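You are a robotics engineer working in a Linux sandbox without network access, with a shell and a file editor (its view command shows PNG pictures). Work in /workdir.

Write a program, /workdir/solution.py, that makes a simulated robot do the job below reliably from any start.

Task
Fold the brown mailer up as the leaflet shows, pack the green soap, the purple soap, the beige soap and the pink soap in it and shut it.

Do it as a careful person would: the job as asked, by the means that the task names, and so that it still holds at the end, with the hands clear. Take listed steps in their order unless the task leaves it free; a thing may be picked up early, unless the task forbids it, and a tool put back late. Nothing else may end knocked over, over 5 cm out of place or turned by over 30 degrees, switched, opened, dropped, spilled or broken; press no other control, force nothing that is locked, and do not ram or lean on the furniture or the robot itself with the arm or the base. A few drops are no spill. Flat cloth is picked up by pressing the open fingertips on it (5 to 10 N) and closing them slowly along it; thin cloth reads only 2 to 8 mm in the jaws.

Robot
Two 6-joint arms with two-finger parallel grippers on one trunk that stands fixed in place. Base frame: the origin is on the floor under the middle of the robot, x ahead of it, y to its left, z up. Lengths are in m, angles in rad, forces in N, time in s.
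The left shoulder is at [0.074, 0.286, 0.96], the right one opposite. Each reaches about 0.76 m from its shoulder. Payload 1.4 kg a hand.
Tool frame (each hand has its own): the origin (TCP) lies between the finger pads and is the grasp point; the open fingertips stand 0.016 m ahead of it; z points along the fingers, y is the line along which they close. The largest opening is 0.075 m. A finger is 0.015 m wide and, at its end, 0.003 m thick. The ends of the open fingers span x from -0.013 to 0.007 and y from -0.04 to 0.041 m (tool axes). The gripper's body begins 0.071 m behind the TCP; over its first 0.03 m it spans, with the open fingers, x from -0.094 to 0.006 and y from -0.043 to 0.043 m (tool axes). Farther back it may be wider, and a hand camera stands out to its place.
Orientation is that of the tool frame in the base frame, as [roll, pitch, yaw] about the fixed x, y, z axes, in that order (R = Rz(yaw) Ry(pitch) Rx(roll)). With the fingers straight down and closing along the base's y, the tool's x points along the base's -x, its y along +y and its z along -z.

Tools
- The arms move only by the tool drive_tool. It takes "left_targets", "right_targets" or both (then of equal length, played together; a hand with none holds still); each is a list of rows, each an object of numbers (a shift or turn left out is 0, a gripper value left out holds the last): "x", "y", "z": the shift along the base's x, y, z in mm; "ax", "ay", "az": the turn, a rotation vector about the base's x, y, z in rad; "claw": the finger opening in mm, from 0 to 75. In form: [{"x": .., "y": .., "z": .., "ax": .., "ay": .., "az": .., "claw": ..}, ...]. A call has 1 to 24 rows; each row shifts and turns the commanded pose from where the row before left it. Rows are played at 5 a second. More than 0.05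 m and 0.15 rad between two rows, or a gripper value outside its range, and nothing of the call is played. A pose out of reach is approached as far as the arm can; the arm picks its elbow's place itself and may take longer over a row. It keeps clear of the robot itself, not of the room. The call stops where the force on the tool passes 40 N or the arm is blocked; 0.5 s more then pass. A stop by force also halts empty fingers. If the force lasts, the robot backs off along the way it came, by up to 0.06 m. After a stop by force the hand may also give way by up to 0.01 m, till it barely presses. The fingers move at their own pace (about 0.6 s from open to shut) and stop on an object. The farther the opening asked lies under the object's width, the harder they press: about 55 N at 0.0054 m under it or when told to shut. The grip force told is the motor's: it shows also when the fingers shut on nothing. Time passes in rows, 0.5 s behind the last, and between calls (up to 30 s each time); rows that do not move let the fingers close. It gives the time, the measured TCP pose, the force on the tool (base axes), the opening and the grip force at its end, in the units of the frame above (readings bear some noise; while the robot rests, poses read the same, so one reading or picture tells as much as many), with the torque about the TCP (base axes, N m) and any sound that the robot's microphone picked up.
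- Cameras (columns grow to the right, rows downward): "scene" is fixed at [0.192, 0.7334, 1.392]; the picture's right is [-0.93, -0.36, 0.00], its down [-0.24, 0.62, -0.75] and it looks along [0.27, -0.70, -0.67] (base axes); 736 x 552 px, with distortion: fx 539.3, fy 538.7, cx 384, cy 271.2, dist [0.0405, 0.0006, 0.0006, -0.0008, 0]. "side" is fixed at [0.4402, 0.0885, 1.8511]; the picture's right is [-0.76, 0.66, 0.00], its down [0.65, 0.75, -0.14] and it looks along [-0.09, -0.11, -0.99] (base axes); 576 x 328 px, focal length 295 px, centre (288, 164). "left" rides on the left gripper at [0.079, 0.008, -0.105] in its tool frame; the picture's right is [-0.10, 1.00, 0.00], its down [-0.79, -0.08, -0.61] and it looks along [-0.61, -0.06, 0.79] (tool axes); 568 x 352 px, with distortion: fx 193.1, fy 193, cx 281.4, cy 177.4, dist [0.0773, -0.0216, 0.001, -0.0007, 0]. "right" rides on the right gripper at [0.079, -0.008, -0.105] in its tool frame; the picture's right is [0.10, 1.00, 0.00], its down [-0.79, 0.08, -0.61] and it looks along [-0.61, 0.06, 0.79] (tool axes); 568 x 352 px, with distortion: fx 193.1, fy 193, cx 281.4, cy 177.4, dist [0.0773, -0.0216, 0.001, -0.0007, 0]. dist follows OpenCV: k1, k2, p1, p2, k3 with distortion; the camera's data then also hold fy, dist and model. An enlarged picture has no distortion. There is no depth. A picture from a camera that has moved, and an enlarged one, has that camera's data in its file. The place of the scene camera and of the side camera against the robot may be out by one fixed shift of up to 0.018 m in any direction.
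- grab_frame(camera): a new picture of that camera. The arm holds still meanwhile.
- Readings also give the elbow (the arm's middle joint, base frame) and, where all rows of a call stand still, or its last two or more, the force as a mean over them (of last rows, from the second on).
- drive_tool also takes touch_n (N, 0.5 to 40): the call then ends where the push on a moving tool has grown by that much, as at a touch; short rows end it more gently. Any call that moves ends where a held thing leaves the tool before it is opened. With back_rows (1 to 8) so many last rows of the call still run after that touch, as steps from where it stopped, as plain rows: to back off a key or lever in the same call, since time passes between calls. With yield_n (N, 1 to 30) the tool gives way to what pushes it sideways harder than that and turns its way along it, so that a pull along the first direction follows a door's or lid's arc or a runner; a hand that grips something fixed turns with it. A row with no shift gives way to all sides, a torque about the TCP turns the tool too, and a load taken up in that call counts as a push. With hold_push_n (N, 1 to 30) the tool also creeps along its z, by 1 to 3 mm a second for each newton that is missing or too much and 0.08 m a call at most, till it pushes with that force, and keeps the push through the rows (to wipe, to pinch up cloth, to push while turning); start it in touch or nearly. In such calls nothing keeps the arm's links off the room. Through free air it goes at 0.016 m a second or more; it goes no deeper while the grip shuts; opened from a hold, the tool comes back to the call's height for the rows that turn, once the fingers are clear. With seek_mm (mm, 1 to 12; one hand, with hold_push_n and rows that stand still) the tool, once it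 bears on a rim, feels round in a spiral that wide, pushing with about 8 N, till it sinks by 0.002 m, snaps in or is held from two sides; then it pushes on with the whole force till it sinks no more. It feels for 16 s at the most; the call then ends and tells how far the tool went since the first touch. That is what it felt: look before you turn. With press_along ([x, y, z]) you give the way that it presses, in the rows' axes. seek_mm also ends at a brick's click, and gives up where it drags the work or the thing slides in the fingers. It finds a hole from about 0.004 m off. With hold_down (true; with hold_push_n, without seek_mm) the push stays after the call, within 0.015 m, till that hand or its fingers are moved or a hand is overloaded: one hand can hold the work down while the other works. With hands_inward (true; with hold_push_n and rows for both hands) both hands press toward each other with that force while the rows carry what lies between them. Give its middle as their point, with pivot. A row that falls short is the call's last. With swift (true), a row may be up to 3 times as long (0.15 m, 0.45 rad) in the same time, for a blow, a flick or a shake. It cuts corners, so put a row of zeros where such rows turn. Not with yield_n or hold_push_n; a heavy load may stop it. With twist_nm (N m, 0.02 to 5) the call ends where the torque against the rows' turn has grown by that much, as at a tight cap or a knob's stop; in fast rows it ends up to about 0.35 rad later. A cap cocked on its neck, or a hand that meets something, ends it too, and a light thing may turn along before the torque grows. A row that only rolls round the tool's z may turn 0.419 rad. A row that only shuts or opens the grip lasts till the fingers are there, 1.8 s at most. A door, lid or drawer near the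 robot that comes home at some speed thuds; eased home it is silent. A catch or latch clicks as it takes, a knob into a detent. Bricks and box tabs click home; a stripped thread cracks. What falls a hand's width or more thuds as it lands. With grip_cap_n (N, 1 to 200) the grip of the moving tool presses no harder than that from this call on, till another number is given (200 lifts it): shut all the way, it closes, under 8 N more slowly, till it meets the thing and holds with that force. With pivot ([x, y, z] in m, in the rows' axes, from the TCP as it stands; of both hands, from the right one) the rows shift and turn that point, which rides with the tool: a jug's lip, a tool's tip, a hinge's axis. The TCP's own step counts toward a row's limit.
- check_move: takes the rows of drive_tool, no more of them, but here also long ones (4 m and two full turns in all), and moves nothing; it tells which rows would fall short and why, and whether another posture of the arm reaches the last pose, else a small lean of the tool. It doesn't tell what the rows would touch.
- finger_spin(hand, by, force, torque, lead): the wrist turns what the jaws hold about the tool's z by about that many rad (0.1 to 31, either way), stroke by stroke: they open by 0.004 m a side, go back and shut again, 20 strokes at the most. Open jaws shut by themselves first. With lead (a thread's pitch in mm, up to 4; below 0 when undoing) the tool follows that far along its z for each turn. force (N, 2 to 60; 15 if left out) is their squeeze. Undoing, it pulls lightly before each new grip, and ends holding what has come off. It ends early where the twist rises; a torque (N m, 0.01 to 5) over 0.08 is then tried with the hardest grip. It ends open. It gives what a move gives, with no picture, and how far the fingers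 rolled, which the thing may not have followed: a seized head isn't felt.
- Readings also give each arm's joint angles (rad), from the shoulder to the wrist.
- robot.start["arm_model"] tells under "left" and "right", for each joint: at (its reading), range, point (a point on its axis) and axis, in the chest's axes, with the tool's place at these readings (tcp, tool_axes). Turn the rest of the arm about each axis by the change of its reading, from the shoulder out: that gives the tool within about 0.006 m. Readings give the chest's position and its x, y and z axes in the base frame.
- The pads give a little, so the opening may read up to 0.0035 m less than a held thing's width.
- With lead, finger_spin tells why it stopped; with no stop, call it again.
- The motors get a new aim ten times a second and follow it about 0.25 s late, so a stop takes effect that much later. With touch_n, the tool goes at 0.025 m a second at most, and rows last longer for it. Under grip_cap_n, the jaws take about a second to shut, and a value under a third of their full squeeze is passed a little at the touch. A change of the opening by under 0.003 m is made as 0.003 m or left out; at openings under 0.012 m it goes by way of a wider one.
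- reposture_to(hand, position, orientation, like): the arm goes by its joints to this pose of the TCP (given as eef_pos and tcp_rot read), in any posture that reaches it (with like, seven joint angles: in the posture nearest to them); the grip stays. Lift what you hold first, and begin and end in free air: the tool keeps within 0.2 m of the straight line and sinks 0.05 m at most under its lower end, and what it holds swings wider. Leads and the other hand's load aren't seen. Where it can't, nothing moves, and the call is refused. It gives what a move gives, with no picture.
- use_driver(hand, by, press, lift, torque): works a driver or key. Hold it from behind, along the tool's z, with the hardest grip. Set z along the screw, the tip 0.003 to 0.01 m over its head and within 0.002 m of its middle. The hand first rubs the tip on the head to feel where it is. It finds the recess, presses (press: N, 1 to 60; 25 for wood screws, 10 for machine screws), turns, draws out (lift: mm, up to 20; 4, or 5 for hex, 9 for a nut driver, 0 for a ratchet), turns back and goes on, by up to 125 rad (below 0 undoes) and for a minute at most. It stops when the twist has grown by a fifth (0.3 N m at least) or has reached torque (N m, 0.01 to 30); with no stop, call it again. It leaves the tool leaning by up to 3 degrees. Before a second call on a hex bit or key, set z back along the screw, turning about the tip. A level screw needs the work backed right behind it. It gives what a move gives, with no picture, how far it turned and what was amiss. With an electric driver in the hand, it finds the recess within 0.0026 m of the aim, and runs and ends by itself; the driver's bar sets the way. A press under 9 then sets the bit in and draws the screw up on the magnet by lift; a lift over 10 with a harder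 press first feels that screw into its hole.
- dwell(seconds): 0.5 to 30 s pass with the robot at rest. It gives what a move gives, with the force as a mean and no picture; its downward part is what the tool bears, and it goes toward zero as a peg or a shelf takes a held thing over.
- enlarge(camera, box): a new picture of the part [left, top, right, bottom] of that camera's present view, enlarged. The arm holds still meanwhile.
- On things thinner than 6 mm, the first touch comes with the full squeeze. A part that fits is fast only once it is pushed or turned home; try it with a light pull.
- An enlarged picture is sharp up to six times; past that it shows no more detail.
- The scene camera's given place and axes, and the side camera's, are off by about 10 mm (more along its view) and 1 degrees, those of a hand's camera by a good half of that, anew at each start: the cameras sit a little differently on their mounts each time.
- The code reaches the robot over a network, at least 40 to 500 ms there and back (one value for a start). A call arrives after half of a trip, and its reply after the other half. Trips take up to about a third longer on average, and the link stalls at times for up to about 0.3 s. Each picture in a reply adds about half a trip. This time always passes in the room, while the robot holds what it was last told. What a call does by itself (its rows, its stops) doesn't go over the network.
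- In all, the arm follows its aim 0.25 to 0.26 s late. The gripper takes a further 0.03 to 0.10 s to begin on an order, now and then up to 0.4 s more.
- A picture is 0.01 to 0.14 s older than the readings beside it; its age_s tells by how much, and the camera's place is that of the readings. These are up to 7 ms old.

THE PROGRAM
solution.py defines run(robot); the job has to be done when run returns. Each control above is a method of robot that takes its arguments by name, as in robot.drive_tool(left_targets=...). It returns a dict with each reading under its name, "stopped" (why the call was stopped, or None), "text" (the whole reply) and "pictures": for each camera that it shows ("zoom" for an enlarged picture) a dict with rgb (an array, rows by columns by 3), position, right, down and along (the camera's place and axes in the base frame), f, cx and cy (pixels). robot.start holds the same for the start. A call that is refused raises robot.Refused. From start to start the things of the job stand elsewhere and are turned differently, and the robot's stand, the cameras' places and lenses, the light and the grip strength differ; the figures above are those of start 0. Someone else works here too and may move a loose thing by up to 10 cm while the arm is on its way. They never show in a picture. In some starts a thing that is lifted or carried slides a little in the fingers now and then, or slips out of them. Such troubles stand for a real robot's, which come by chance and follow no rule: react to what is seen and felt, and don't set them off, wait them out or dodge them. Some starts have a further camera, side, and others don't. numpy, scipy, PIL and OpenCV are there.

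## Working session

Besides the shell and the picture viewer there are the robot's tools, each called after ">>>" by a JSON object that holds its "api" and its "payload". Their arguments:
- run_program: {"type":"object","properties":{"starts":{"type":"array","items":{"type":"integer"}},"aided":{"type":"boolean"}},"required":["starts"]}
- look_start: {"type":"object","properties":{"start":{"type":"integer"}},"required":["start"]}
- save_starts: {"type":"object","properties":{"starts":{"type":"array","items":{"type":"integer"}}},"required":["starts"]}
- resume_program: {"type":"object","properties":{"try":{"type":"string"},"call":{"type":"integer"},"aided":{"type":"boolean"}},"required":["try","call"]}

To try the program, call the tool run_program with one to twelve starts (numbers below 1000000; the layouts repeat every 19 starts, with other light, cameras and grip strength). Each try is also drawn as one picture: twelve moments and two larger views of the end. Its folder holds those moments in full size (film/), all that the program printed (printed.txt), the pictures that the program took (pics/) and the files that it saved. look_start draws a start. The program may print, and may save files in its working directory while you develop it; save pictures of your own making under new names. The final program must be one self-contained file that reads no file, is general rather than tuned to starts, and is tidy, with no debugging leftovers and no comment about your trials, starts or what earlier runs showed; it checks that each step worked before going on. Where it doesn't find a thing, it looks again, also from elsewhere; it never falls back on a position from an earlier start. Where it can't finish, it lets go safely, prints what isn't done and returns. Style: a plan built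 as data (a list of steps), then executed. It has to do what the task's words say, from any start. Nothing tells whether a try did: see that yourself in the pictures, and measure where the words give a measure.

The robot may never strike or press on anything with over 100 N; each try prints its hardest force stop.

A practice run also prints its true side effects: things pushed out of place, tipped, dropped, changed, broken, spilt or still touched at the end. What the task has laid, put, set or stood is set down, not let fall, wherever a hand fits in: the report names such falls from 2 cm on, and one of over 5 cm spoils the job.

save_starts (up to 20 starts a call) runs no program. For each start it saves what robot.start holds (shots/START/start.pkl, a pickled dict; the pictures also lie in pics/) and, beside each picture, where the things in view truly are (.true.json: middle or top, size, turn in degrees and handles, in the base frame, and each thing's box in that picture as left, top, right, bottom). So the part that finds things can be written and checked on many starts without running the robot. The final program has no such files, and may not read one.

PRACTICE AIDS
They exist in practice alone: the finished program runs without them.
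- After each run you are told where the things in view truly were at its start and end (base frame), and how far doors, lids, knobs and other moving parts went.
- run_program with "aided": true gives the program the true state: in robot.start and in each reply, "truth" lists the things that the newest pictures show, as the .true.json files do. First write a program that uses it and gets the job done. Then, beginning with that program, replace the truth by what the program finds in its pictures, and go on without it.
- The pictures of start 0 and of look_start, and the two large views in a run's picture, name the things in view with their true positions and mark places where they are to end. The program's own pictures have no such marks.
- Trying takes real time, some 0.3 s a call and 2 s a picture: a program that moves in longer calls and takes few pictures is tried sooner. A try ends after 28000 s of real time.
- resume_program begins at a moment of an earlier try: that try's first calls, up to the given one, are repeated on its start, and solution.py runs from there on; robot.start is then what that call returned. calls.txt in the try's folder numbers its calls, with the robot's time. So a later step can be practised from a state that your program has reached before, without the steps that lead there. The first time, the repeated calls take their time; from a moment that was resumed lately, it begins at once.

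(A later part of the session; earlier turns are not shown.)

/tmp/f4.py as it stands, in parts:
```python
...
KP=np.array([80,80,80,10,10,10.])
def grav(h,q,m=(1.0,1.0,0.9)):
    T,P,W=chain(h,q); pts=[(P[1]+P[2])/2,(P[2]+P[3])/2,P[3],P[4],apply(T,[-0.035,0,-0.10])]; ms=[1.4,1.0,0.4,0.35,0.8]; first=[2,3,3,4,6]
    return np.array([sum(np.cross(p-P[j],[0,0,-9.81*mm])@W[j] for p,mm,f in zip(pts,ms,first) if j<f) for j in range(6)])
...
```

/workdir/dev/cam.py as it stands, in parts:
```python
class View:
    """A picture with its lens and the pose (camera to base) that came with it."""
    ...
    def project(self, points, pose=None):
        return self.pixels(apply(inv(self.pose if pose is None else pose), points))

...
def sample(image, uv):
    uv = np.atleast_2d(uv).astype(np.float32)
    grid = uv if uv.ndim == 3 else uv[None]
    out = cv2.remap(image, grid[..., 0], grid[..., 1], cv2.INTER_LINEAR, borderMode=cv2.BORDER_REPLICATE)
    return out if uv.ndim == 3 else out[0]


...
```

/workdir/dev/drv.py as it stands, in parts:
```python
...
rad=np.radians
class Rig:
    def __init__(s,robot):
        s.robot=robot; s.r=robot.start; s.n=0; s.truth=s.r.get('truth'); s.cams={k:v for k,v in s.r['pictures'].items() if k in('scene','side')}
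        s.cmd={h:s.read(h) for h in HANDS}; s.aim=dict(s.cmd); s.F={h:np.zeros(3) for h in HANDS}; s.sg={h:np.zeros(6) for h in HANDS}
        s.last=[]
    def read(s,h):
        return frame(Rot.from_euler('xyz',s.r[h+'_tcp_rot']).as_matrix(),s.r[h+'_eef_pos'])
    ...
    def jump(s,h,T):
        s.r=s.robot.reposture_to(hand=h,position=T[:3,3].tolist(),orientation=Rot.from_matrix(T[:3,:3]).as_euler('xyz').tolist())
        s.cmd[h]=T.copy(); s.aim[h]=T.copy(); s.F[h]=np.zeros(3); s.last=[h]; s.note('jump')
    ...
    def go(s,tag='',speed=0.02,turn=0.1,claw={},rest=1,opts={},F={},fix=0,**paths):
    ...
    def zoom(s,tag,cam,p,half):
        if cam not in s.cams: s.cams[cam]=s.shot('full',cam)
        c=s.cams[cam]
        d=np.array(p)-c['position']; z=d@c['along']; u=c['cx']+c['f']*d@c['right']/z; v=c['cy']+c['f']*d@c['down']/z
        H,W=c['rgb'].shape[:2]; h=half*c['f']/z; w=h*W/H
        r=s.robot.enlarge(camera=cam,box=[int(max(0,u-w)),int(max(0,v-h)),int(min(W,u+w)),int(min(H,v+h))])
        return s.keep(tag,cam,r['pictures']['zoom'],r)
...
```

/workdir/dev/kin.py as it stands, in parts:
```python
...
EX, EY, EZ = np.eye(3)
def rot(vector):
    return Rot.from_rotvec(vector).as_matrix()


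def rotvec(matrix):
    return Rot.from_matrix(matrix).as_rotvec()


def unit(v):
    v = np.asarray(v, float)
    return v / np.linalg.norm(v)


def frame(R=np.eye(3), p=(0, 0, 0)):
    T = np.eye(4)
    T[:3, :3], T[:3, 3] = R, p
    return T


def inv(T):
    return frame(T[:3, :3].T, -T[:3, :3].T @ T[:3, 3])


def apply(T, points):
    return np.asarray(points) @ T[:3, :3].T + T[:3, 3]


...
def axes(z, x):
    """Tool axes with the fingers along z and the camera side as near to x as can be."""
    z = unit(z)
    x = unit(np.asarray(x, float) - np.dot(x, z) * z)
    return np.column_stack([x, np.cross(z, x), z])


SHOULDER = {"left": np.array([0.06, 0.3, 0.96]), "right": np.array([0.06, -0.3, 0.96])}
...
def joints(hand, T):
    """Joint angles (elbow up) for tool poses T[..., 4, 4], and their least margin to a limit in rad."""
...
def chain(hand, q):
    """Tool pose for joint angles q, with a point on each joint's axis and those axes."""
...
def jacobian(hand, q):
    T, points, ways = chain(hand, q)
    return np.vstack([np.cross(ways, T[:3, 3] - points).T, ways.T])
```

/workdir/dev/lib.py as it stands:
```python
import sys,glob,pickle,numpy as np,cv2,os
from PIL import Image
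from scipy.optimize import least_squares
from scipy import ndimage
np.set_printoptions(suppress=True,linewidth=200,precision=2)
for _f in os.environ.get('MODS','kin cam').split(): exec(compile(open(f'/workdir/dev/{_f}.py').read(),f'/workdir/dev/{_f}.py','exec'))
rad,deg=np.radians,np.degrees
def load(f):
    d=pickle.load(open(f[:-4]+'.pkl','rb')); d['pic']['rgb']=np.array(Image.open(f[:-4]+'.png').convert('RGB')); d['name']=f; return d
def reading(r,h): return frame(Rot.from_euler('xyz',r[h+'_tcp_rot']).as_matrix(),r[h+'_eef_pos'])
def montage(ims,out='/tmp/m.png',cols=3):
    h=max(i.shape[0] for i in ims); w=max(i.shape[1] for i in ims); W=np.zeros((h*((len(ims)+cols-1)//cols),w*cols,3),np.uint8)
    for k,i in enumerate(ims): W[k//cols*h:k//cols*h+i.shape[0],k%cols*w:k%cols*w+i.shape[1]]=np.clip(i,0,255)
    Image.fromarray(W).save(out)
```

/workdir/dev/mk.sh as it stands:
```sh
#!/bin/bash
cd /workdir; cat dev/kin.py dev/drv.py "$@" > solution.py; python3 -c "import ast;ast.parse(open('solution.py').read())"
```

View /tmp/n.png

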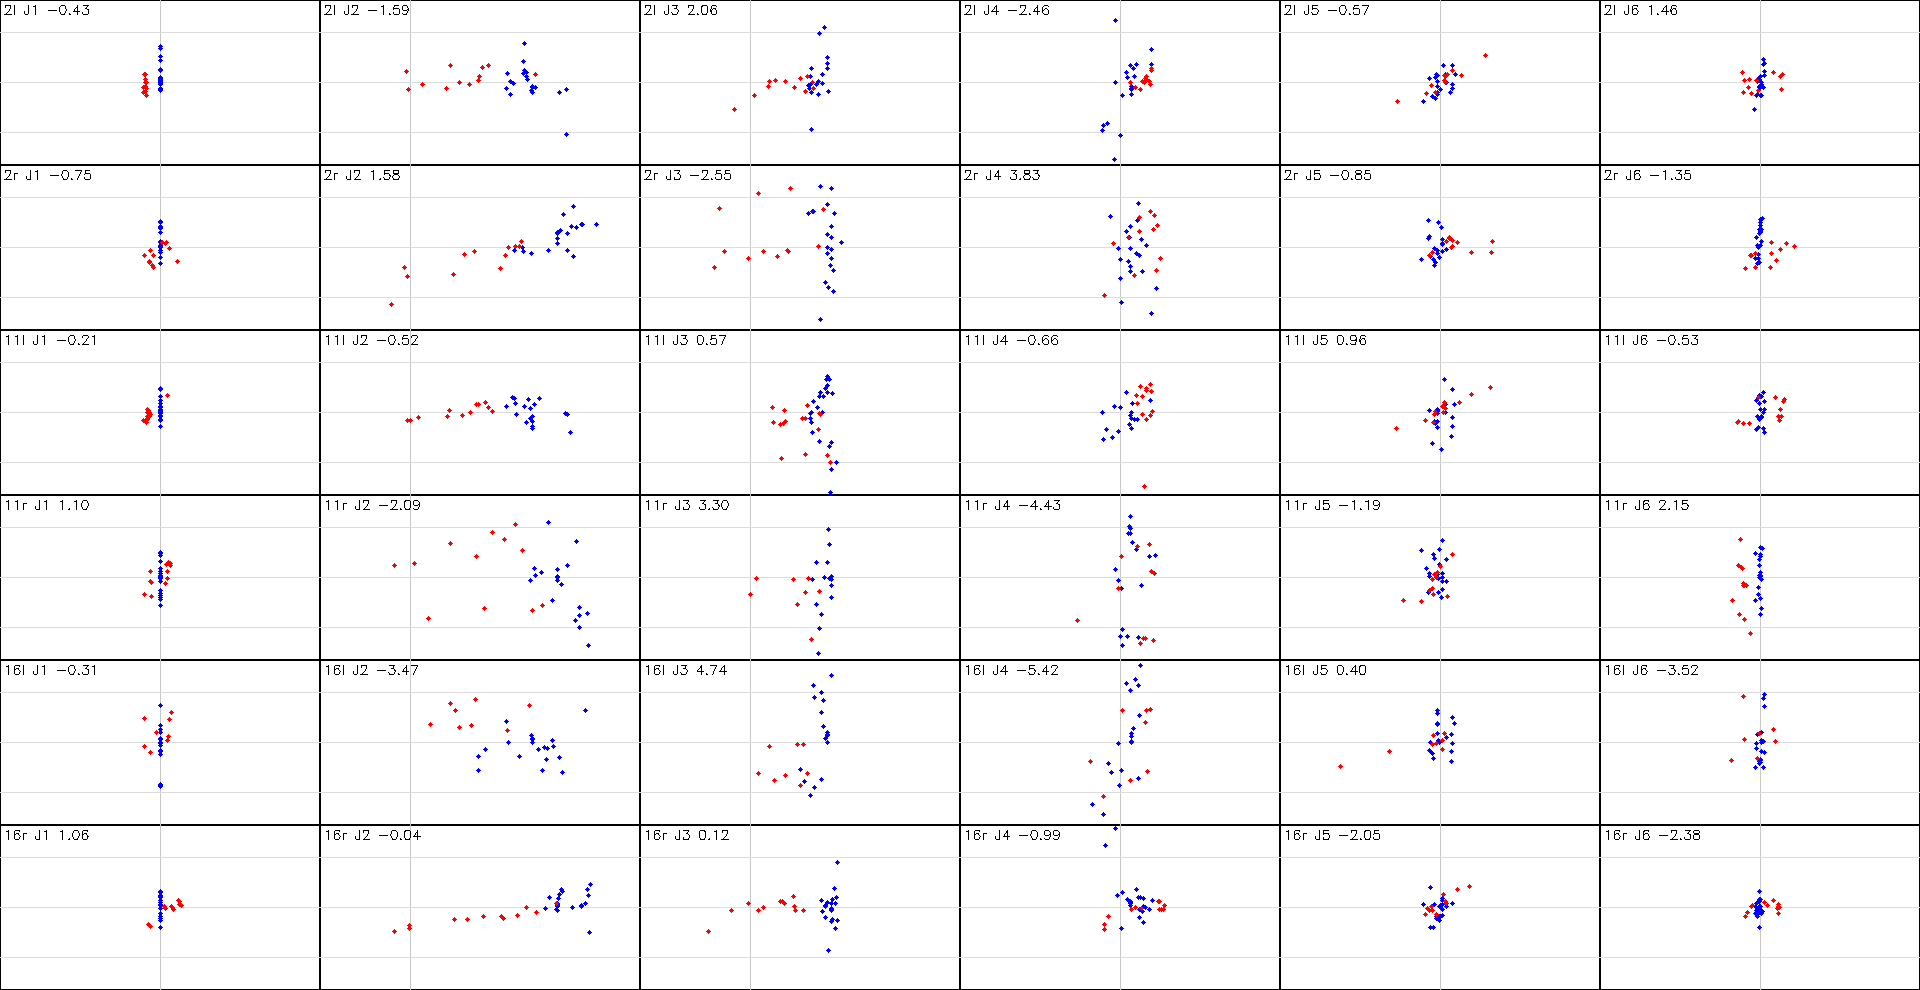

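```bash
cd /workdir && cat > /tmp/f5.py <<'E'
import sys,os; sys.path.insert(0,'/workdir/dev'); os.environ['MODS']='kin cam blank'
from lib import *
mounts=pickle.load(open('/tmp/mounts.pkl','rb')); F=pickle.load(open('/tmp/fits.pkl','rb'))
exec(open('/tmp/f4.py').read().split('rows=[]')[0].split("'rb'))\n")[-1])
D={}
for o in F:
    if o['inl']<0.9 or np.sqrt(np.diag(o['cov'])[:3].sum())>0.001: continue
    h=o['h']; T=o['C']@inv(mounts[o['s'],h]); Tr=reading(o['r'],h); q=joints(h,Tr)[0]; J=jacobian(h,q)
    e=np.r_[T[:3,3]-Tr[:3,3],rotvec(T[:3,:3]@Tr[:3,:3].T)]
    mot=(joints(h,o['cmd'])[0]-q)*KP; p='press' in o['f']
    R=Tr[:3,:3]; sk=lambda v:np.cross(np.eye(3),v)
    X=dict(off=J,tool=np.block([[R,0*R],[0*R,R]]),base=np.block([[np.eye(3),-sk(Tr[:3,3]-SHOULDER[h])],[0*R,np.eye(3)]]),grav=J*grav(h,q),mot=J*mot,load=J*mot*p,sgn=J*np.tanh(mot/(KP*0.003)),gsg=J*np.tanh((grav(h,q)-mot*p)/0.05),gain=J*(q-[0.5 if h=='right' else -0.5,0.7,1.7,0.5,0,0]),
           yaw=np.r_[np.cross(EZ,Tr[:3,3]-o['M'][:3,3]),EZ][:,None],fix=np.eye(6))
    D.setdefault((o['s'],h),[]).append((e,X,p))
W=np.r_[[1e3]*3,[200]*3]
pri=dict(off=0.03,tool=np.r_[[0.005]*3,[0.05]*3],base=np.r_[[0.005]*3,[0.02]*3],grav=0.01,mot=0.01,load=0.01,sgn=0.005,gsg=0.005,gain=0.02,yaw=0.005,fix=np.r_[[0.005]*3,[0.05]*3])
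def run(terms,show=False,only=None):
    o=[]
    for k,L in D.items():
        L=[l for l in L if not(only and l[2])]
        A=np.array([np.hstack([l[1][t]*pri[t] for t in terms])*W[:,None] for l in L]); b=np.array([l[0]*W for l in L]); E=[]
        sol=lambda A,b:np.linalg.solve(np.einsum('nij,nik->jk',A,A)+0.25*np.eye(A.shape[2]),np.einsum('nij,ni->j',A,b))
        for i in range(len(L)):
            m=np.arange(len(L))!=i; E.append(b[i]-A[i]@sol(A[m],b[m]))
        E=np.array(E); o.append('%.1f/%.2f'%(np.sqrt((E[:,:3]**2).sum(1).mean()),deg(np.sqrt((E[:,3:]**2).sum(1).mean())/200)))
        if show:
            x=sol(A,b); i=0; s=''
            for t in terms:
                n=L[0][1][t].shape[1]; s+=f' {t}{np.round(x[i:i+n]*pri[t]*1e3,1)}'; i+=n
            print(k,s)
    print(terms,*o)
if __name__=='__main__':
  for t in ('off','tool','fix','base','off tool','off base','off tool base','off tool load','off tool mot','off tool load sgn','off tool load grav','off tool load gain','off tool load gsg','off tool base load','off tool base load grav gain sgn gsg'): run(t.split()+['yaw'])
  run('off tool load grav yaw'.split(),True)
E
python3 /tmp/f5.py
```

```text
['off', 'yaw'] 2.3/0.40 4.4/0.55 2.3/0.48 3.6/0.59 4.3/0.53 3.1/0.42
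['tool', 'yaw'] 3.7/1.66 9.9/2.23 2.5/0.83 5.5/1.81 5.6/2.84 4.7/0.87
['fix', 'yaw'] 2.8/0.88 5.0/0.75 2.4/0.51 4.2/0.74 6.6/1.61 3.8/0.80
['base', 'yaw'] 3.4/0.90 5.7/0.81 2.5/0.52 5.2/0.78 9.3/1.77 4.3/0.82
['off', 'tool', 'yaw'] 1.8/0.40 4.4/0.57 2.3/0.48 3.3/0.58 4.0/0.58 2.9/0.39
['off', 'base', 'yaw'] 2.1/0.39 3.9/0.53 2.2/0.44 2.7/0.52 2.3/0.46 3.1/0.44
['off', 'tool', 'base', 'yaw'] 1.6/0.40 3.6/0.55 1.8/0.45 2.6/0.49 2.1/0.48 2.6/0.39
['off', 'tool', 'load', 'yaw'] 1.7/0.37 3.3/0.46 1.9/0.45 2.9/0.51 4.0/0.57 1.7/0.25
['off', 'tool', 'mot', 'yaw'] 1.5/0.33 2.8/0.44 1.6/0.39 2.6/0.49 3.9/0.51 1.2/0.21
['off', 'tool', 'load', 'sgn', 'yaw'] 1.6/0.32 2.6/0.44 1.5/0.37 2.7/0.53 4.0/0.59 1.3/0.22
['off', 'tool', 'load', 'grav', 'yaw'] 1.7/0.34 3.1/0.45 1.8/0.39 2.5/0.56 3.3/0.56 1.7/0.23
['off', 'tool', 'load', 'gain', 'yaw'] 1.6/0.33 2.4/0.48 1.7/0.42 2.4/0.56 2.3/0.57 1.6/0.25
['off', 'tool', 'load', 'gsg', 'yaw'] 1.6/0.33 3.0/0.44 1.9/0.41 2.8/0.54 4.0/0.61 1.7/0.25
['off', 'tool', 'base', 'load', 'yaw'] 1.4/0.35 2.2/0.39 1.5/0.41 1.9/0.39 1.9/0.44 1.4/0.26
['off', 'tool', 'base', 'load', 'grav', 'gain', 'sgn', 'gsg', 'yaw'] 1.0/0.22 1.1/0.27 0.9/0.27 1.1/0.35 1.1/0.37 1.0/0.21
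(2, 'left')  off[ -5.6 -25.3  32.9 -51.  -12.2  10.2] tool[-0.   0.9 -2.5  0.4 -2.6 24.4] load[-1.8  0.1 -1.6 -3.5 -8.9  1.8] grav[ 0.   0.7  1.   6.7 17.2  0.1] yaw[8.2]
(2, 'right')  off[-12.2  23.5 -16.8  51.4 -13.   -5.2] tool[ -0.2  -0.2  -2.   -0.1  -0.  -13.4] load[ -3.3  -1.1  -0.5 -11.8  10.4  -9.4] grav[ 0.   0.7 -3.5 19.9  0.6 13.1] yaw[4.7]
(11, 'left')  off[ -1.8  -1.8  -1.4 -10.7  15.1  -3.8] tool[-0.6 -0.6 -0.7  1.7 -3.8 -8.1] load[ -4.3  -0.4  -0.2  -5.1 -12.3  -3.6] grav[ 0.  -0.4  2.7 11.6  5.7  0.3] yaw[-3.]
(11, 'right')  off[ 12.  -45.7  46.9 -60.5  -7.8   2.9] tool[ 0.5  0.6 -1.7 -1.8 -9.5  5.3] load[-6.8 -0.1 -1.3 -8.6 -7.4 -5.3] grav[ 0.   2.5 -2.   4.1 11.2  2.2] yaw[-23.4]
(16, 'left')  off[ -5.  -78.8  70.4 -89.6   3.3 -18.6] tool[ -0.1  -1.7  -0.9   2.4  -6.2 -44.2] load[-5.7  1.4 -1.8 -9.3 -4.  -9.2] grav[ 0.   3.   1.3 10.2 29.1 11.1] yaw[-2.9]
(16, 'right')  off[ 14.3  15.8  -4.6 -17.5 -27.8 -16.9] tool[ -0.2  -1.8  -3.2   0.8  -4.2 -39.2] load[-4.9 -0.7 -0.8 -4.2 -9.6 -9.4] grav[ 0.  -0.1 -1.6  9.   5.8  3. ] yaw[-12.9]
['off', 'tool', 'load', 'grav', 'yaw'] 1.7/0.34 3.1/0.45 1.8/0.39 2.5/0.56 3.3/0.56 1.7/0.23
```

```bash
cd /workdir && cat > /tmp/f6.py <<'E'
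import sys,os; sys.path.insert(0,'/workdir/dev'); os.environ['MODS']='kin cam blank'
from lib import *
mounts=pickle.load(open('/tmp/mounts.pkl','rb')); F=pickle.load(open('/tmp/fits.pkl','rb'))
exec(open('/tmp/f4.py').read().split('rows=[]')[0].split("'rb'))\n")[-1])
sk=lambda v:np.cross(np.eye(3),v)
def build(OFF):
  D={}
  for o in F:
    if o['inl']<0.9 or np.sqrt(np.diag(o['cov'])[:3].sum())>0.001: continue
    h=o['h']; T=o['C']@inv(mounts[o['s'],h]); q=joints(h,reading(o['r'],h))[0]; o0=OFF.get((o['s'],h),np.zeros(6)); Tr=chain(h,q+o0)[0]; J=jacobian(h,q+o0)
    e=np.r_[T[:3,3]-Tr[:3,3],rotvec(T[:3,:3]@Tr[:3,:3].T)]+J@o0
    mot=(joints(h,o['cmd'])[0]-q)*KP; p='press' in o['f']; R=Tr[:3,:3]; G=grav(h,q)
    X=dict(off=J,toolp=np.vstack([R,0*R]),toolr=np.vstack([0*R,R]),basep=np.eye(6)[:,:3],baser=np.vstack([-sk(Tr[:3,3]-SHOULDER[h]),np.eye(3)]),grav=J*(G-[0,6,5,0,0,0]),mot=J*mot,load=J*mot*p,sgn=J*np.tanh(mot/(KP*0.003)),gsg=J*np.tanh((G-mot)/(KP*0.003)),gsl=J*np.tanh((G-mot*p)/0.05),gain=J*(q-[0.5 if h=='right' else -0.5,0.7,1.7,0.5,0,0]),
           yaw=np.r_[np.cross(EZ,Tr[:3,3]-o['M'][:3,3]),EZ][:,None])
    D.setdefault((o['s'],h),[]).append((e,X,p))
  return D
W=np.r_[[1e3]*3,[200]*3]
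pri=dict(off=0.04,toolp=0.002,toolr=0.02,basep=0.005,baser=0.01,grav=0.01,mot=0.01,load=0.01,sgn=0.005,gsg=0.005,gsl=0.005,gain=0.02,yaw=0.005)
def run(own,shared,show=False):
    own=own.split(); shared=shared.split(); A=[];b=[];K=[]
    for i,(k,L) in enumerate(D.items()):
        for e,X,p in L:
            a=np.hstack([X[t]*pri[t] for t in own]); n=a.shape[1]; row=np.zeros((6,6*n)); row[:,i*n:i*n+n]=a
            A.append(np.hstack([row]+[X[t]*pri[t] for t in shared])*W[:,None]); b.append(e*W); K.append(i)
    A=np.array(A);b=np.array(b);K=np.array(K); Hi=np.linalg.inv(np.einsum('nij,nik->jk',A,A)+0.25*np.eye(A.shape[2])); x=Hi@np.einsum('nij,ni->j',A,b)
    E=np.array([np.linalg.solve(np.eye(6)-a@Hi@a.T,bb-a@x) for a,bb in zip(A,b)])
    print(own,shared,*['%.1f/%.2f'%(np.sqrt((E[K==i,:3]**2).sum(1).mean()),deg(np.sqrt((E[K==i,3:]**2).sum(1).mean())/200)) for i in range(6)],'all %.2f'%np.sqrt((E**2).mean()))
    if show:
        i=0
        for k in list(D)+['shared']:
            s=''
            for t in (shared if k=='shared' else own):
                m=X[t].shape[1]; s+=f' {t}{np.round(x[i:i+m]*pri[t]*1e3,1)}'; i+=m
            print(k,s)
    return {k:x[i*n:i*n+6]*pri['off'] for i,k in enumerate(D)}
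D=build({}); OFF=run('off toolp toolr basep baser yaw','mot grav'); D=build(OFF)
for own,sh in (('off yaw','mot grav'),('off basep yaw','mot grav'),('off toolp toolr yaw','mot grav'),('off toolp toolr basep yaw','mot grav'),('off toolp toolr basep baser yaw','mot grav'),('off toolp toolr basep baser yaw','load grav'),('off toolp toolr basep baser yaw','load grav gsl'),('off toolp toolr basep baser yaw','mot grav gsg'),('off toolp toolr basep baser yaw','mot grav sgn'),('off toolp toolr basep baser yaw gain','mot grav gsg'),('off toolp toolr basep baser yaw mot grav','gsg'),('off toolp toolr basep baser yaw','mot grav gsg load sgn gsl')): run(own,sh)
run('off toolp toolr basep baser yaw','mot grav gsg',True)
E
python3 /tmp/f6.py
```

```text
['off', 'toolp', 'toolr', 'basep', 'baser', 'yaw'] ['mot', 'grav'] 0.9/0.21 1.8/0.31 1.0/0.29 1.2/0.31 1.3/0.33 1.0/0.22 all 0.65
['off', 'yaw'] ['mot', 'grav'] 1.5/0.30 3.1/0.38 1.6/0.41 3.0/0.53 3.5/0.45 1.3/0.25 all 1.16
['off', 'basep', 'yaw'] ['mot', 'grav'] 1.2/0.28 2.5/0.37 1.2/0.37 2.1/0.47 1.8/0.38 1.2/0.25 all 0.88
['off', 'toolp', 'toolr', 'yaw'] ['mot', 'grav'] 1.5/0.29 3.1/0.38 1.6/0.39 2.7/0.47 3.4/0.46 1.3/0.23 all 1.12
['off', 'toolp', 'toolr', 'basep', 'yaw'] ['mot', 'grav'] 1.1/0.27 2.4/0.38 1.2/0.35 2.0/0.39 1.7/0.37 1.1/0.21 all 0.83
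['off', 'toolp', 'toolr', 'basep', 'baser', 'yaw'] ['mot', 'grav'] 0.9/0.21 1.9/0.31 1.0/0.29 1.2/0.31 1.3/0.33 1.0/0.22 all 0.65
['off', 'toolp', 'toolr', 'basep', 'baser', 'yaw'] ['load', 'grav'] 1.3/0.29 2.2/0.35 1.4/0.36 1.7/0.34 1.5/0.35 1.4/0.27 all 0.81
['off', 'toolp', 'toolr', 'basep', 'baser', 'yaw'] ['load', 'grav', 'gsl'] 1.3/0.29 1.9/0.31 1.4/0.36 1.6/0.34 1.4/0.36 1.5/0.26 all 0.78
['off', 'toolp', 'toolr', 'basep', 'baser', 'yaw'] ['mot', 'grav', 'gsg'] 0.9/0.20 1.5/0.27 1.0/0.30 1.0/0.30 1.3/0.34 1.0/0.21 all 0.60
['off', 'toolp', 'toolr', 'basep', 'baser', 'yaw'] ['mot', 'grav', 'sgn'] 0.9/0.21 1.7/0.28 1.0/0.28 1.1/0.30 1.3/0.33 0.9/0.21 all 0.62
['off', 'toolp', 'toolr', 'basep', 'baser', 'yaw', 'gain'] ['mot', 'grav', 'gsg'] 0.8/0.19 1.4/0.27 1.0/0.27 0.8/0.31 1.0/0.34 1.0/0.20 all 0.57
['off', 'toolp', 'toolr', 'basep', 'baser', 'yaw', 'mot', 'grav'] ['gsg'] 0.9/0.19 1.4/0.27 1.0/0.27 1.0/0.31 1.2/0.35 1.0/0.20 all 0.58
['off', 'toolp', 'toolr', 'basep', 'baser', 'yaw'] ['mot', 'grav', 'gsg', 'load', 'sgn', 'gsl'] 0.8/0.21 1.5/0.26 1.0/0.29 1.1/0.29 1.3/0.34 1.1/0.21 all 0.60
['off', 'toolp', 'toolr', 'basep', 'baser', 'yaw'] ['mot', 'grav', 'gsg'] 0.9/0.20 1.5/0.27 1.0/0.30 1.0/0.30 1.3/0.34 1.0/0.21 all 0.60
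(2, 'left')  off[  2.8  -4.8  12.7 -39.3 -19.8  26.5] toolp[-0.2  0.1 -1.3] toolr[ 0.2 -1.7  6.3] basep[-5.6  0.1 -0.4] baser[  3.6 -10.2   0.2] yaw[0.9]
(2, 'right')  off[-0.4 19.9 10.4 43.6 -3.9 -4.1] toolp[-0.9  0.1 -2.7] toolr[ 0.6 -0.8 -1.4] basep[ 8.4  1.7 -5.8] baser[ 11.3 -31.4  -0. ] yaw[2.9]
(11, 'left')  off[-2.9  1.  13.  -5.9  7.3 -9.6] toolp[-0.5 -0.  -1.2] toolr[ 1.1 -1.9 -2.3] basep[ 1.1 -0.  -3.3] baser[ -0.5 -21.1  -0.2] yaw[0.7]
(11, 'right')  off[ -1.3  18.5  -0.2 -54.2   7.9  14.6] toolp[-0.5  0.1 -1.9] toolr[ 1.4 -5.9  3.3] basep[-12.5  -0.2   0.5] baser[  0.5 -25.4  -0.1] yaw[-4.4]
(16, 'left')  off[ -6.   -0.7  17.1 -73.9  -1.9 -52.7] toolp[-0.5 -0.4 -1.2] toolr[  0.1  -3.2 -11.4] basep[-12.8   3.8  -0.5] baser[  3.  -20.2  -0.4] yaw[-0.1]
(16, 'right')  off[  9.3   4.7   7.  -19.6 -26.1 -38.7] toolp[-0.6 -0.4 -2.1] toolr[ 0.9 -3.3 -8.1] basep[-1.   3.5 -3.3] baser[  8.3 -14.6   0.6] yaw[-1.2]
shared  mot[ 0.2 -0.6 -0.5 -4.4 -3.  -2.1] grav[ 0.   0.8  1.   7.2  9.2 -1.9] gsg[3.3 1.8 1.4 0.5 1.5 0.5]
```

```bash
cd /workdir && cat > /tmp/f7.py <<'E'
import sys,os; sys.path.insert(0,'/workdir/dev'); os.environ['MODS']='kin cam blank'
from lib import *
import json
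ims=[]; S=330
for s in range(19):
    st=pickle.load(open(f'shots/{s}/start.pkl','rb')); v=View(st['pictures']['side']); v2=View(st['pictures']['scene'])
    yy,xx=np.meshgrid(0.7-np.arange(int(1.2*S))/S,1.0-np.arange(int(0.95*S))/S); P=np.stack([xx,yy,0*xx+0.741],-1)
    im=sample(v.rgb,v.project(P)); im=np.clip(im*170/np.percentile(im,85),0,255).astype(np.uint8).copy()
    px=lambda x,y:(int((0.7-y)*S),int((1.0-x)*S))
    for x in np.arange(0.1,1,0.1):
        for y in np.arange(-0.5,0.7,0.1): cv2.circle(im,px(x,y),1,(255,0,0) if abs(y)<.01 or abs(x-.4)<.01 else (255,255,0),-1)
    for y in(0.3,-0.3): cv2.circle(im,px(0.06,y),int(0.47*S),(0,255,255))
    cv2.putText(im,str(s),(4,22),0,0.8,(255,0,0),2); ims.append(im)
montage(ims,cols=5)
E
python3 /tmp/f7.py
```

```text
(no output)
```

View /tmp/m.png

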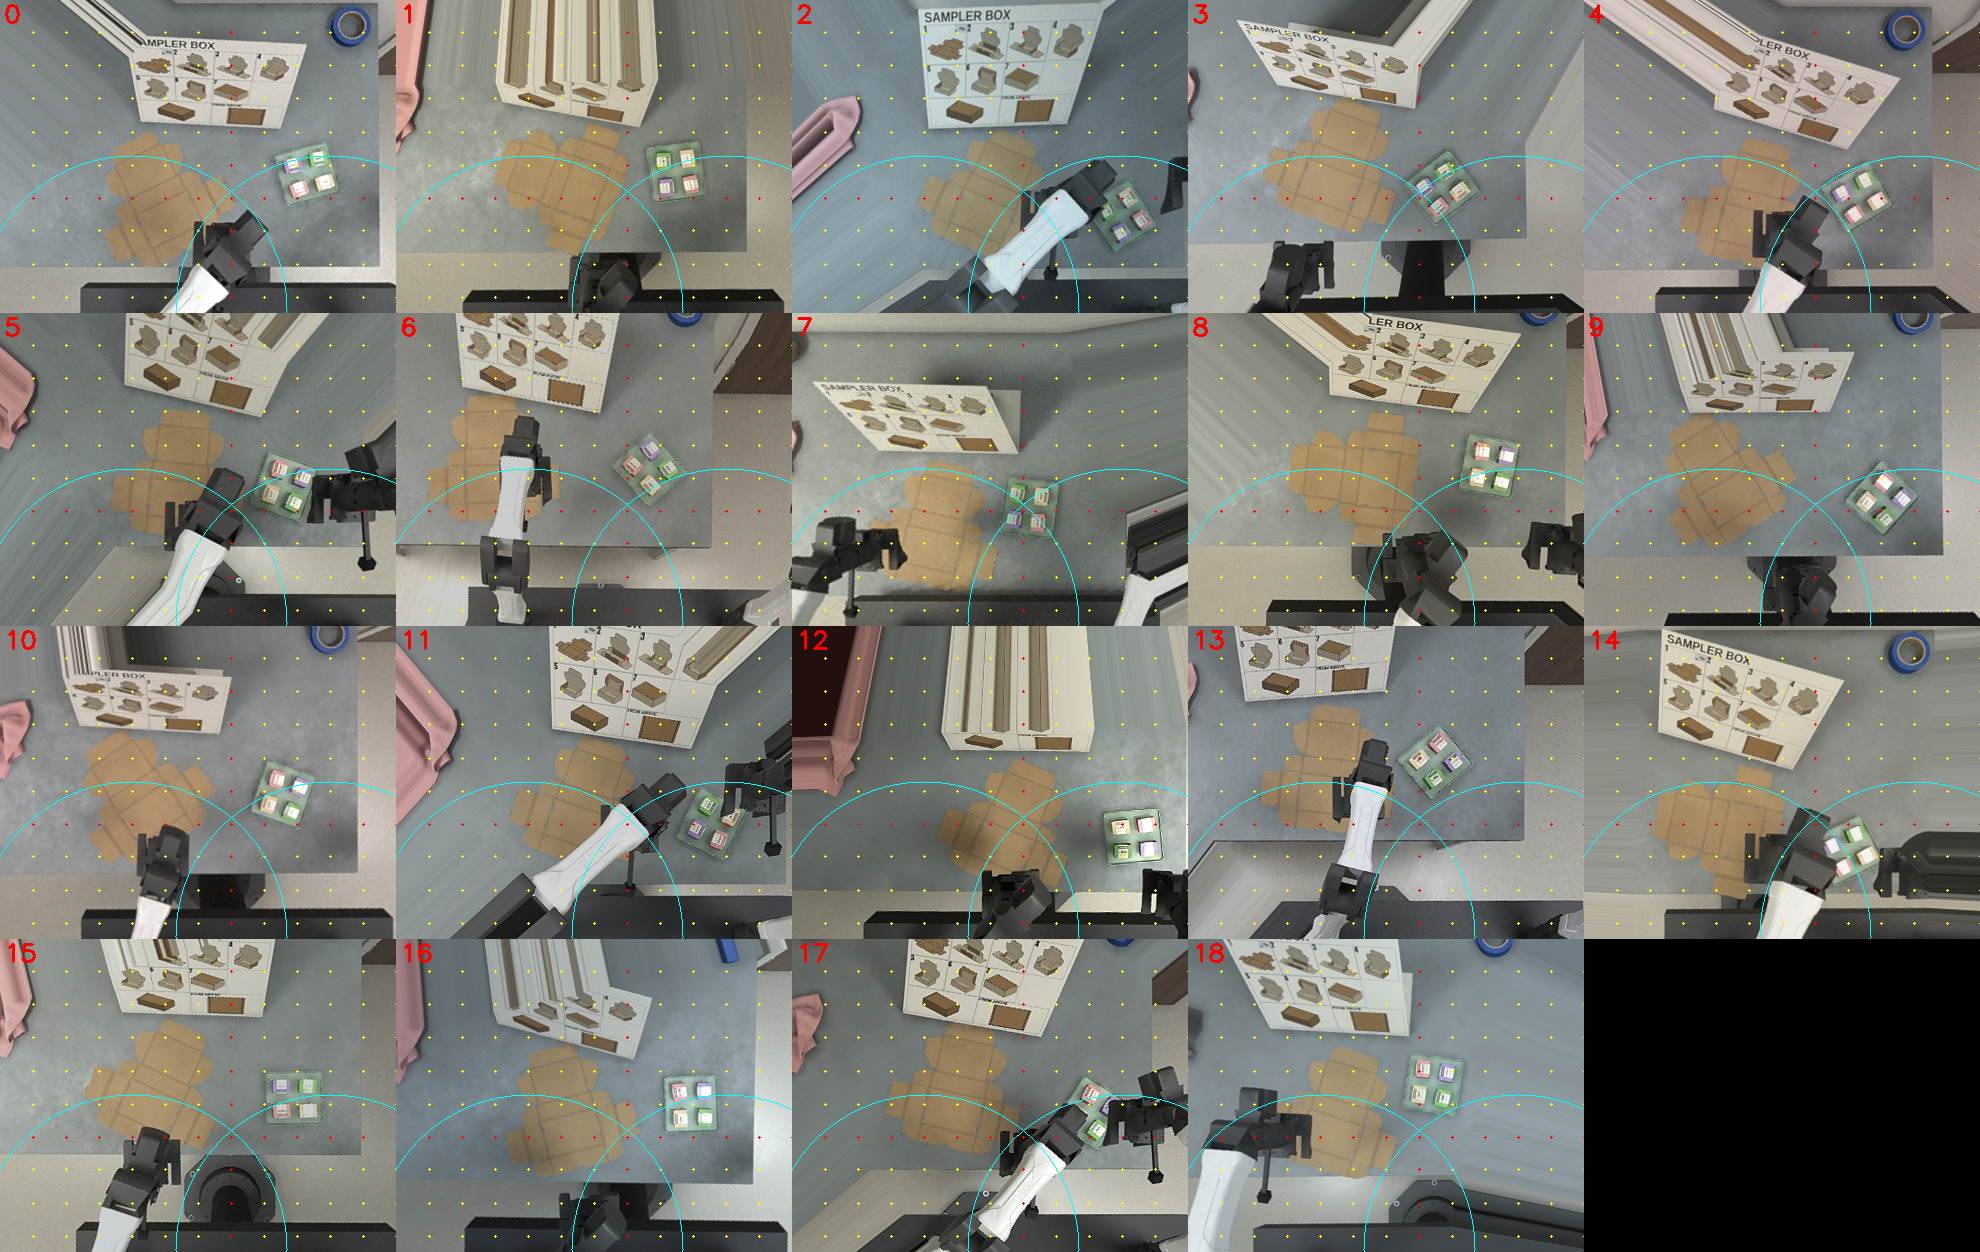

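```bash
cd /workdir && cat > dev/e8.py <<'E'
def run(robot):
    g=Rig(robot); g.note=lambda t=None:None
    D=axes(-EZ,-EX); c=g.cams['scene']['position']
    g.jump('left',frame(D,[0.33,0.45,0.93]))
    p=np.array([0.40,-0.12,0.83]); v=unit(p+[0,0,0.08]-c); z=unit(-EZ+v[2]*v); print(c,v,z)
    for w in (75,0):
      for a in range(0,360,90):
        R=axes(z,v)@rot(EZ*rad(a)); T=frame(R,p); q,m=joints('right',T); print(a,q.round(2),m)
        if m<0.03: continue
        g.jump('right',T); g.go(right=T,claw=dict(right=w),rest=4,fix=1)
        g.zoom(f'a{a}w{w}','scene',apply(T,[-0.02,0,-0.11]),0.16)
    # where does it refuse to go near its own body
    for h,s in(('left',1),('right',-1)):
      g.jump('right',frame(D,[0.33,-0.45,0.9])); g.jump('left',frame(D,[0.33,0.45,0.9]))
      if h=='right': break
      for name,R in (('camback',D),('camleft',axes(-EZ,EY)),('camright',axes(-EZ,-EY)),('tilt30',rot(-EY*rad(30))@D),('tiltin',rot(EY*rad(25))@D)):
        o=''
        for y in (0.45,0.3,0.15,0.0):
            lo,hi=0.12,0.40
            for k in range(4):
                x=(lo+hi)/2; T=frame(R,[x,y,0.76]); d=(T[:3,3]-g.cmd[h][:3,3])*1000; w=rotvec(R@D.T)
                r=robot.check_move(**{h+'_targets':[dict(zip(('x','y','z','ax','ay','az'),map(float,[*d,*w])))]})
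                if y==0.3 and name=='camback' and k<3: print(x,r['text'][:300])
                bad='short' in r['text'] and 'none' not in r['text'][:80].lower() and 'all' not in r['text'][:40].lower()
                if bad: lo=x; why=r['text'][:0]
                else: hi=x
            o+=f' y{y}: {hi:.3f} ({joints(h,frame(R,[hi,y,0.76]))[1]:.2f})'
        print(name,o)
E
dev/mk.sh dev/e8.py
```

```text
(no output)
```

>>> {"api": "run_program", "payload": {"starts": [11], "aided": true}}

```text
start 11: the program ran to its end; ended at 42 s after 101 calls; force stops 0; side effects: none; picture: runs/017_start11/film.png
truly, at the start (base frame, m): brown mailer middle [0.373, 0.154, 0.741], turned -109.0 degrees; green soap middle [0.428, -0.239, 0.754], turned 149.0 degrees; brown mailer inside top [0.377, 0.152, 0.742], turned -109.0 degrees; purple soap middle [0.358, -0.204, 0.754], turned 152.0 degrees; beige soap middle [0.396, -0.303, 0.754], turned 155.0 degrees; pink soap middle [0.326, -0.269, 0.754], turned 158.0 degrees; green soap tray middle [0.377, -0.254, 0.745], turned 154.0 degrees; brown mailer right front ear middle [0.261, 0.077, 0.741], turned to -0.0 degrees (shut 90.0, open 0.0); brown mailer right wall top middle [0.327, 0.019, 0.741], turned to 0.0 degrees (shut 90.0, open 0.0); brown mailer right inner wall middle [0.318, -0.008, 0.741], turned to 0.0 degrees (shut 90.0, open 0.0); brown mailer right outer wall middle [0.337, 0.046, 0.741], turned to -0.0 degrees (shut 90.0, open 0.0); brown mailer right back ear middle [0.415, 0.024, 0.741], turned to 0.0 degrees (shut 90.0, open 0.0); brown mailer front wall middle [0.295, 0.18, 0.741], turned to 0.0 degrees (shut 90.0, open 0.0); brown mailer back wall middle [0.451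, 0.127, 0.741], turned to -0.0 degrees (shut 90.0, open 0.0); brown mailer right lid wing middle [0.498, 0.009, 0.741], turned to 0.0 degrees (shut 90.0, open 0.0); brown mailer left front ear middle [0.332, 0.283, 0.741], turned to -0.0 degrees (shut 90.0, open 0.0)
truly, at the end (base frame, m): brown mailer middle [0.373, 0.154, 0.741], turned -109.0 degrees; green soap middle [0.428, -0.239, 0.754], turned 149.0 degrees; brown mailer inside top [0.377, 0.152, 0.742], turned -109.0 degrees; purple soap middle [0.358, -0.204, 0.754], turned 152.0 degrees; beige soap middle [0.396, -0.303, 0.754], turned 155.0 degrees; pink soap middle [0.326, -0.269, 0.754], turned 158.0 degrees; brown mailer left front ear middle [0.332, 0.283, 0.741], turned to -0.0 degrees (shut 90.0, open 0.0); brown mailer left inner wall middle [0.428, 0.316, 0.741], turned to 0.0 degrees (shut 90.0, open 0.0); brown mailer left wall top middle [0.419, 0.288, 0.741], turned to 0.0 degrees (shut 90.0, open 0.0); green soap tray middle [0.377, -0.254, 0.745], turned 154.0 degrees; brown mailer left outer wall middle [0.41, 0.261, 0.741], turned to -0.0 degrees (shut 90.0, open 0.0); brown mailer left back ear middle [0.485, 0.23, 0.741], turned to 0.0 degrees (shut 90.0, open 0.0); brown mailer front wall middle [0.295, 0.18, 0.741], turned to 0.0 degrees (shut 90.0, open 0.0); pink face cloth middle [0.61, 0.594, 0.758], its own corners [[0.585, 0.61, 0.743], [0.484, 0.586, 0.745], [0.524, 0.569, 0.763], [0.68, 0.516, 0.743]], 36% lying open; brown mailer back wall middle [0.451, 0.127, 0.741], turned to -0.0 degrees (shut 90.0, open 0.0); brown mailer left lid wing middle [0.561, 0.191, 0.741], turned to 0.0 degrees (shut 90.0, open 0.0)
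truly, parts that move: brown mailer right front ear turns from 90 (shut) to 0 (open) degrees: -0 at the start, -0 to -0 on the way, -0 at the end; brown mailer right wall top turns from 90 (shut) to 0 (open) degrees: 0 at the start, 0 to 0 on the way, 0 at the end; brown mailer right inner wall turns from 90 (shut) to 0 (open) degrees: 0 at the start, 0 to 0 on the way, 0 at the end; brown mailer right outer wall turns from 90 (shut) to 0 (open) degrees: -0 at the start, -0 to -0 on the way, -0 at the end; brown mailer right back ear turns from 90 (shut) to 0 (open) degrees: 0 at the start, 0 to 0 on the way, 0 at the end; brown mailer front wall turns from 90 (shut) to 0 (open) degrees: 0 at the start, 0 to 0 on the way, 0 at the end; brown mailer back wall turns from 90 (shut) to 0 (open) degrees: -0 at the start, -0 to -0 on the way, -0 at the end; brown mailer right lid wing turns from 90 (shut) to 0 (open) degrees: 0 at the start, 0 to 0 on the way, 0 at the end
[ 0.8597 -0.193   1.5158] [-0.60172697  0.09555377 -0.79296541] [ 0.78315243 -0.12436399 -0.60926666]
0 [ 0.69  0.29  2.38 -0.24 -0.64  0.61] 0.6694818112398839
90 [ 0.66  0.29  2.63 -0.51 -0.62  2.15] -0.08733670455781883
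180 [ 0.84  0.49  2.54 -0.5  -0.73 -2.38] -0.325098177178484
270 [ 0.84  0.46  2.3  -0.23 -0.73 -0.81] 0.7534581577766462
0 [ 0.69  0.29  2.38 -0.24 -0.64  0.61] 0.6694818112398839
90 [ 0.66  0.29  2.63 -0.51 -0.62  2.15] -0.08733670455781883
180 [ 0.84  0.49  2.54 -0.5  -0.73 -2.38] -0.325098177178484
270 [ 0.84  0.46  2.3  -0.23 -0.73 -0.81] 0.7534581577766462
0.26 every row is in reach
0.19 left hand would fall short: row 1 (row 1: the arm would meet the robot's body; short by 0.025 m and 0.0 rad; no clear posture reaches the last pose from here; it does with the tool turned by [-0.192, 0.192, 0.0] rad about the base axes)
0.155 left hand would fall short: row 1 (row 1: the arm would meet the robot's body; short by 0.055 m and 0.0 rad; no clear posture reaches the last pose from here; it does with the tool turned by [0.0, 0.524, 0.0] rad about the base axes)
camback  y0.45: 0.138 (0.37) y0.3: 0.138 (0.10) y0.15: 0.138 (0.37) y0.0: 0.138 (0.87)
camleft  y0.45: 0.138 (-0.45) y0.3: 0.138 (-0.02) y0.15: 0.138 (0.44) y0.0: 0.138 (0.98)
camright  y0.45: 0.138 (0.44) y0.3: 0.138 (-0.02) y0.15: 0.138 (-0.45) y0.0: 0.138 (-0.79)
tilt30  y0.45: 0.138 (0.18) y0.3: 0.138 (-0.34) y0.15: 0.138 (0.18) y0.0: 0.138 (0.61)
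tiltin  y0.45: 0.138 (0.66) y0.3: 0.138 (0.46) y0.15: 0.138 (0.66) y0.0: 0.138 (0.80)
```

```bash
cd /workdir && cat > /tmp/f8.py <<'E'
import sys,os; sys.path.insert(0,'/workdir/dev'); os.environ['MODS']='kin cam blank'
from lib import *
ims=[]
for f in sorted(glob.glob('runs/017_start11/0*scene.png')):
    d=load(f); v=View(d['pic']); T=reading(d['r'],'right'); side='a270' in f
    b,a=np.meshgrid(np.arange(-0.15,0.15,0.0006),np.arange(-0.29,0.04,0.0006))
    P=np.stack([b,0*a,a] if side else [0*a,b,a],-1)
    im=sample(v.rgb,v.project(apply(T,P))); im=(255*(im/255)**0.55).astype(np.uint8).copy()
    for x in np.arange(-0.14,0.15,0.02):
        for z in np.arange(-0.28,0.04,0.02): cv2.circle(im,(int((x+.15)/.0006),int((z+.29)/.0006)),1,(255,0,0) if abs(x)<1e-6 or abs(z/0.1-round(z/0.1))<1e-6 else (255,255,0),-1)
    ims.append(im); print(f,v.rgb.shape,(inv(T)@v.pose)[:3,3])
montage(ims,cols=4)
E
python3 /tmp/f8.py
```

```text
runs/017_start11/001_a0w75_scene.png (550, 736, 3) [-0.82  0.   -0.04]
runs/017_start11/002_a270w75_scene.png (550, 736, 3) [ 0.   -0.83 -0.05]
runs/017_start11/003_a0w0_scene.png (550, 736, 3) [-0.83  0.   -0.05]
runs/017_start11/004_a270w0_scene.png (550, 736, 3) [ 0.01 -0.83 -0.05]
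```

View /tmp/m.png

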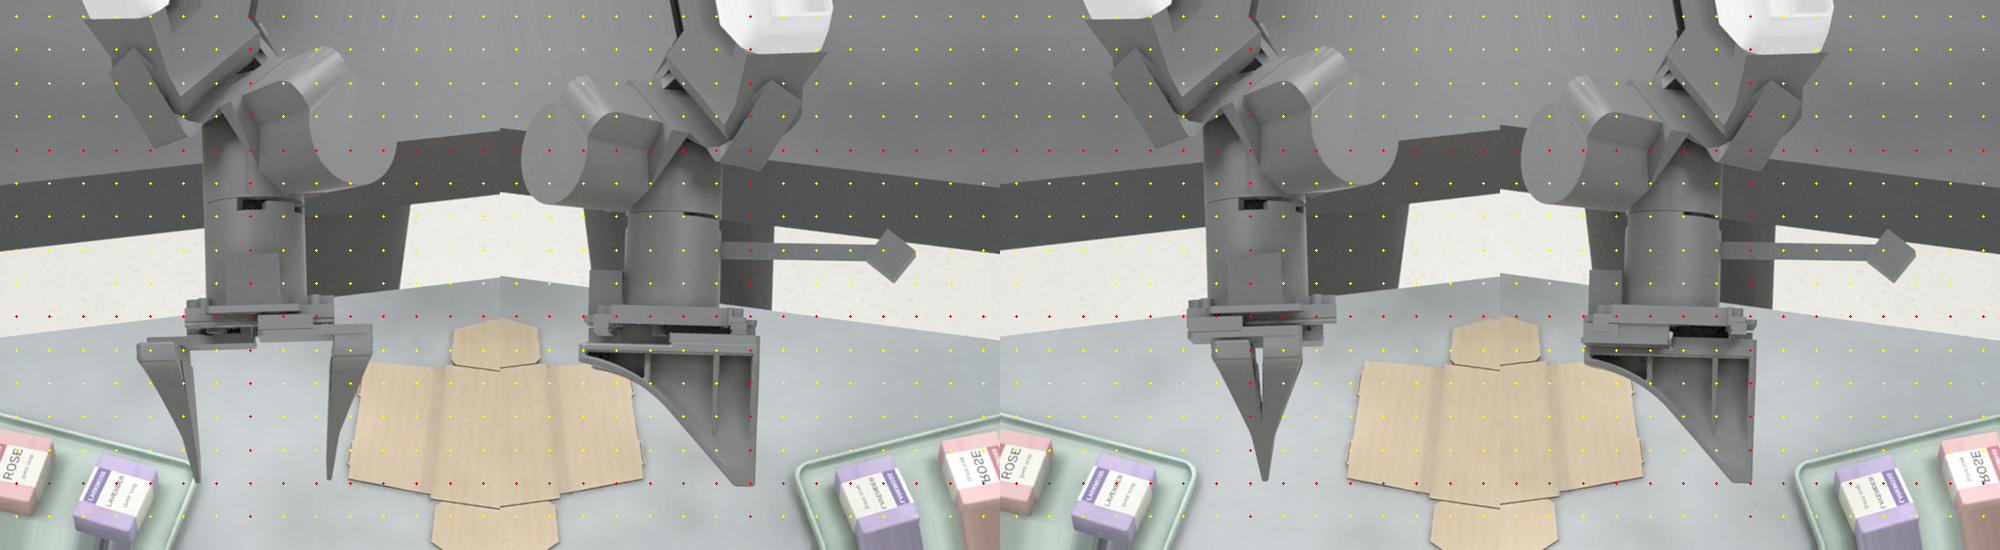

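```bash
cd /workdir && cat > dev/e8.py <<'E'
def run(robot):
    g=Rig(robot); g.note=lambda t=None:None
    D=axes(-EZ,-EX); h='left'
    g.jump('right',frame(D,[0.33,-0.45,0.9])); g.jump('left',frame(D,[0.33,0.3,0.9]))
    def chk(h,T):
        d=(T[:3,3]-g.cmd[h][:3,3])*1000; w=rotvec(T[:3,:3]@g.cmd[h][:3,:3].T)
        return robot.check_move(**{h+'_targets':[dict(zip(('x','y','z','ax','ay','az'),map(float,[*d,*w])))]})['text']
    def row(h,Ts):
        rows=[]; c=g.cmd[h]
        for T in Ts:
            d=(T[:3,3]-c[:3,3])*1000; w=rotvec(T[:3,:3]@c[:3,:3].T); c=T; rows.append(dict(zip(('x','y','z','ax','ay','az'),map(float,[*d,*w]))))
        t=robot.check_move(**{h+'_targets':rows})['text']
        import re
        m=re.search(r'\(row (\d+): ([^;]*);',t)
        return (int(m.group(1))-1,m.group(2)) if m else (len(Ts)-1,'free')
    xs=np.r_[0.36,np.arange(0.30,0.075,-0.01)]
    for name,R,z in (('camback',D,0.76),('camback',D,0.70),('camback',D,0.82),('camback',D,0.88),('camright',axes(-EZ,-EY),0.76),('tilt30',rot(-EY*rad(30))@D,0.76),('tiltin',rot(EY*rad(25))@D,0.76),('roll45',rot(-EX*rad(45))@D,0.76)):
        o=''
        for y in (0.42,0.3,0.15,0.0):
            i,why=row(h,[frame(R,[x,y,z]) for x in xs]); o+=f' y{y}: {xs[i]:.2f} {why[-12:]} |'
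        print(name,z,o)
    # hand against hand
    g.jump('right',frame(D,[0.36,-0.03,0.80]))
    for name,R,x,z in (('par',D,0.36,0.80),('hi',D,0.36,0.86),('camtoward',axes(-EZ,-EY),0.36,0.8),('roll30',rot(-EX*rad(30))@D,0.36,0.8)):
        ys=np.r_[0.3,np.arange(0.2,-0.025,-0.01)]
        i,why=row(h,[frame(R,[x,y,z]) for y in ys]); print(name,ys[i].round(2),why)
E
dev/mk.sh dev/e8.py
```

```text
(no output)
```

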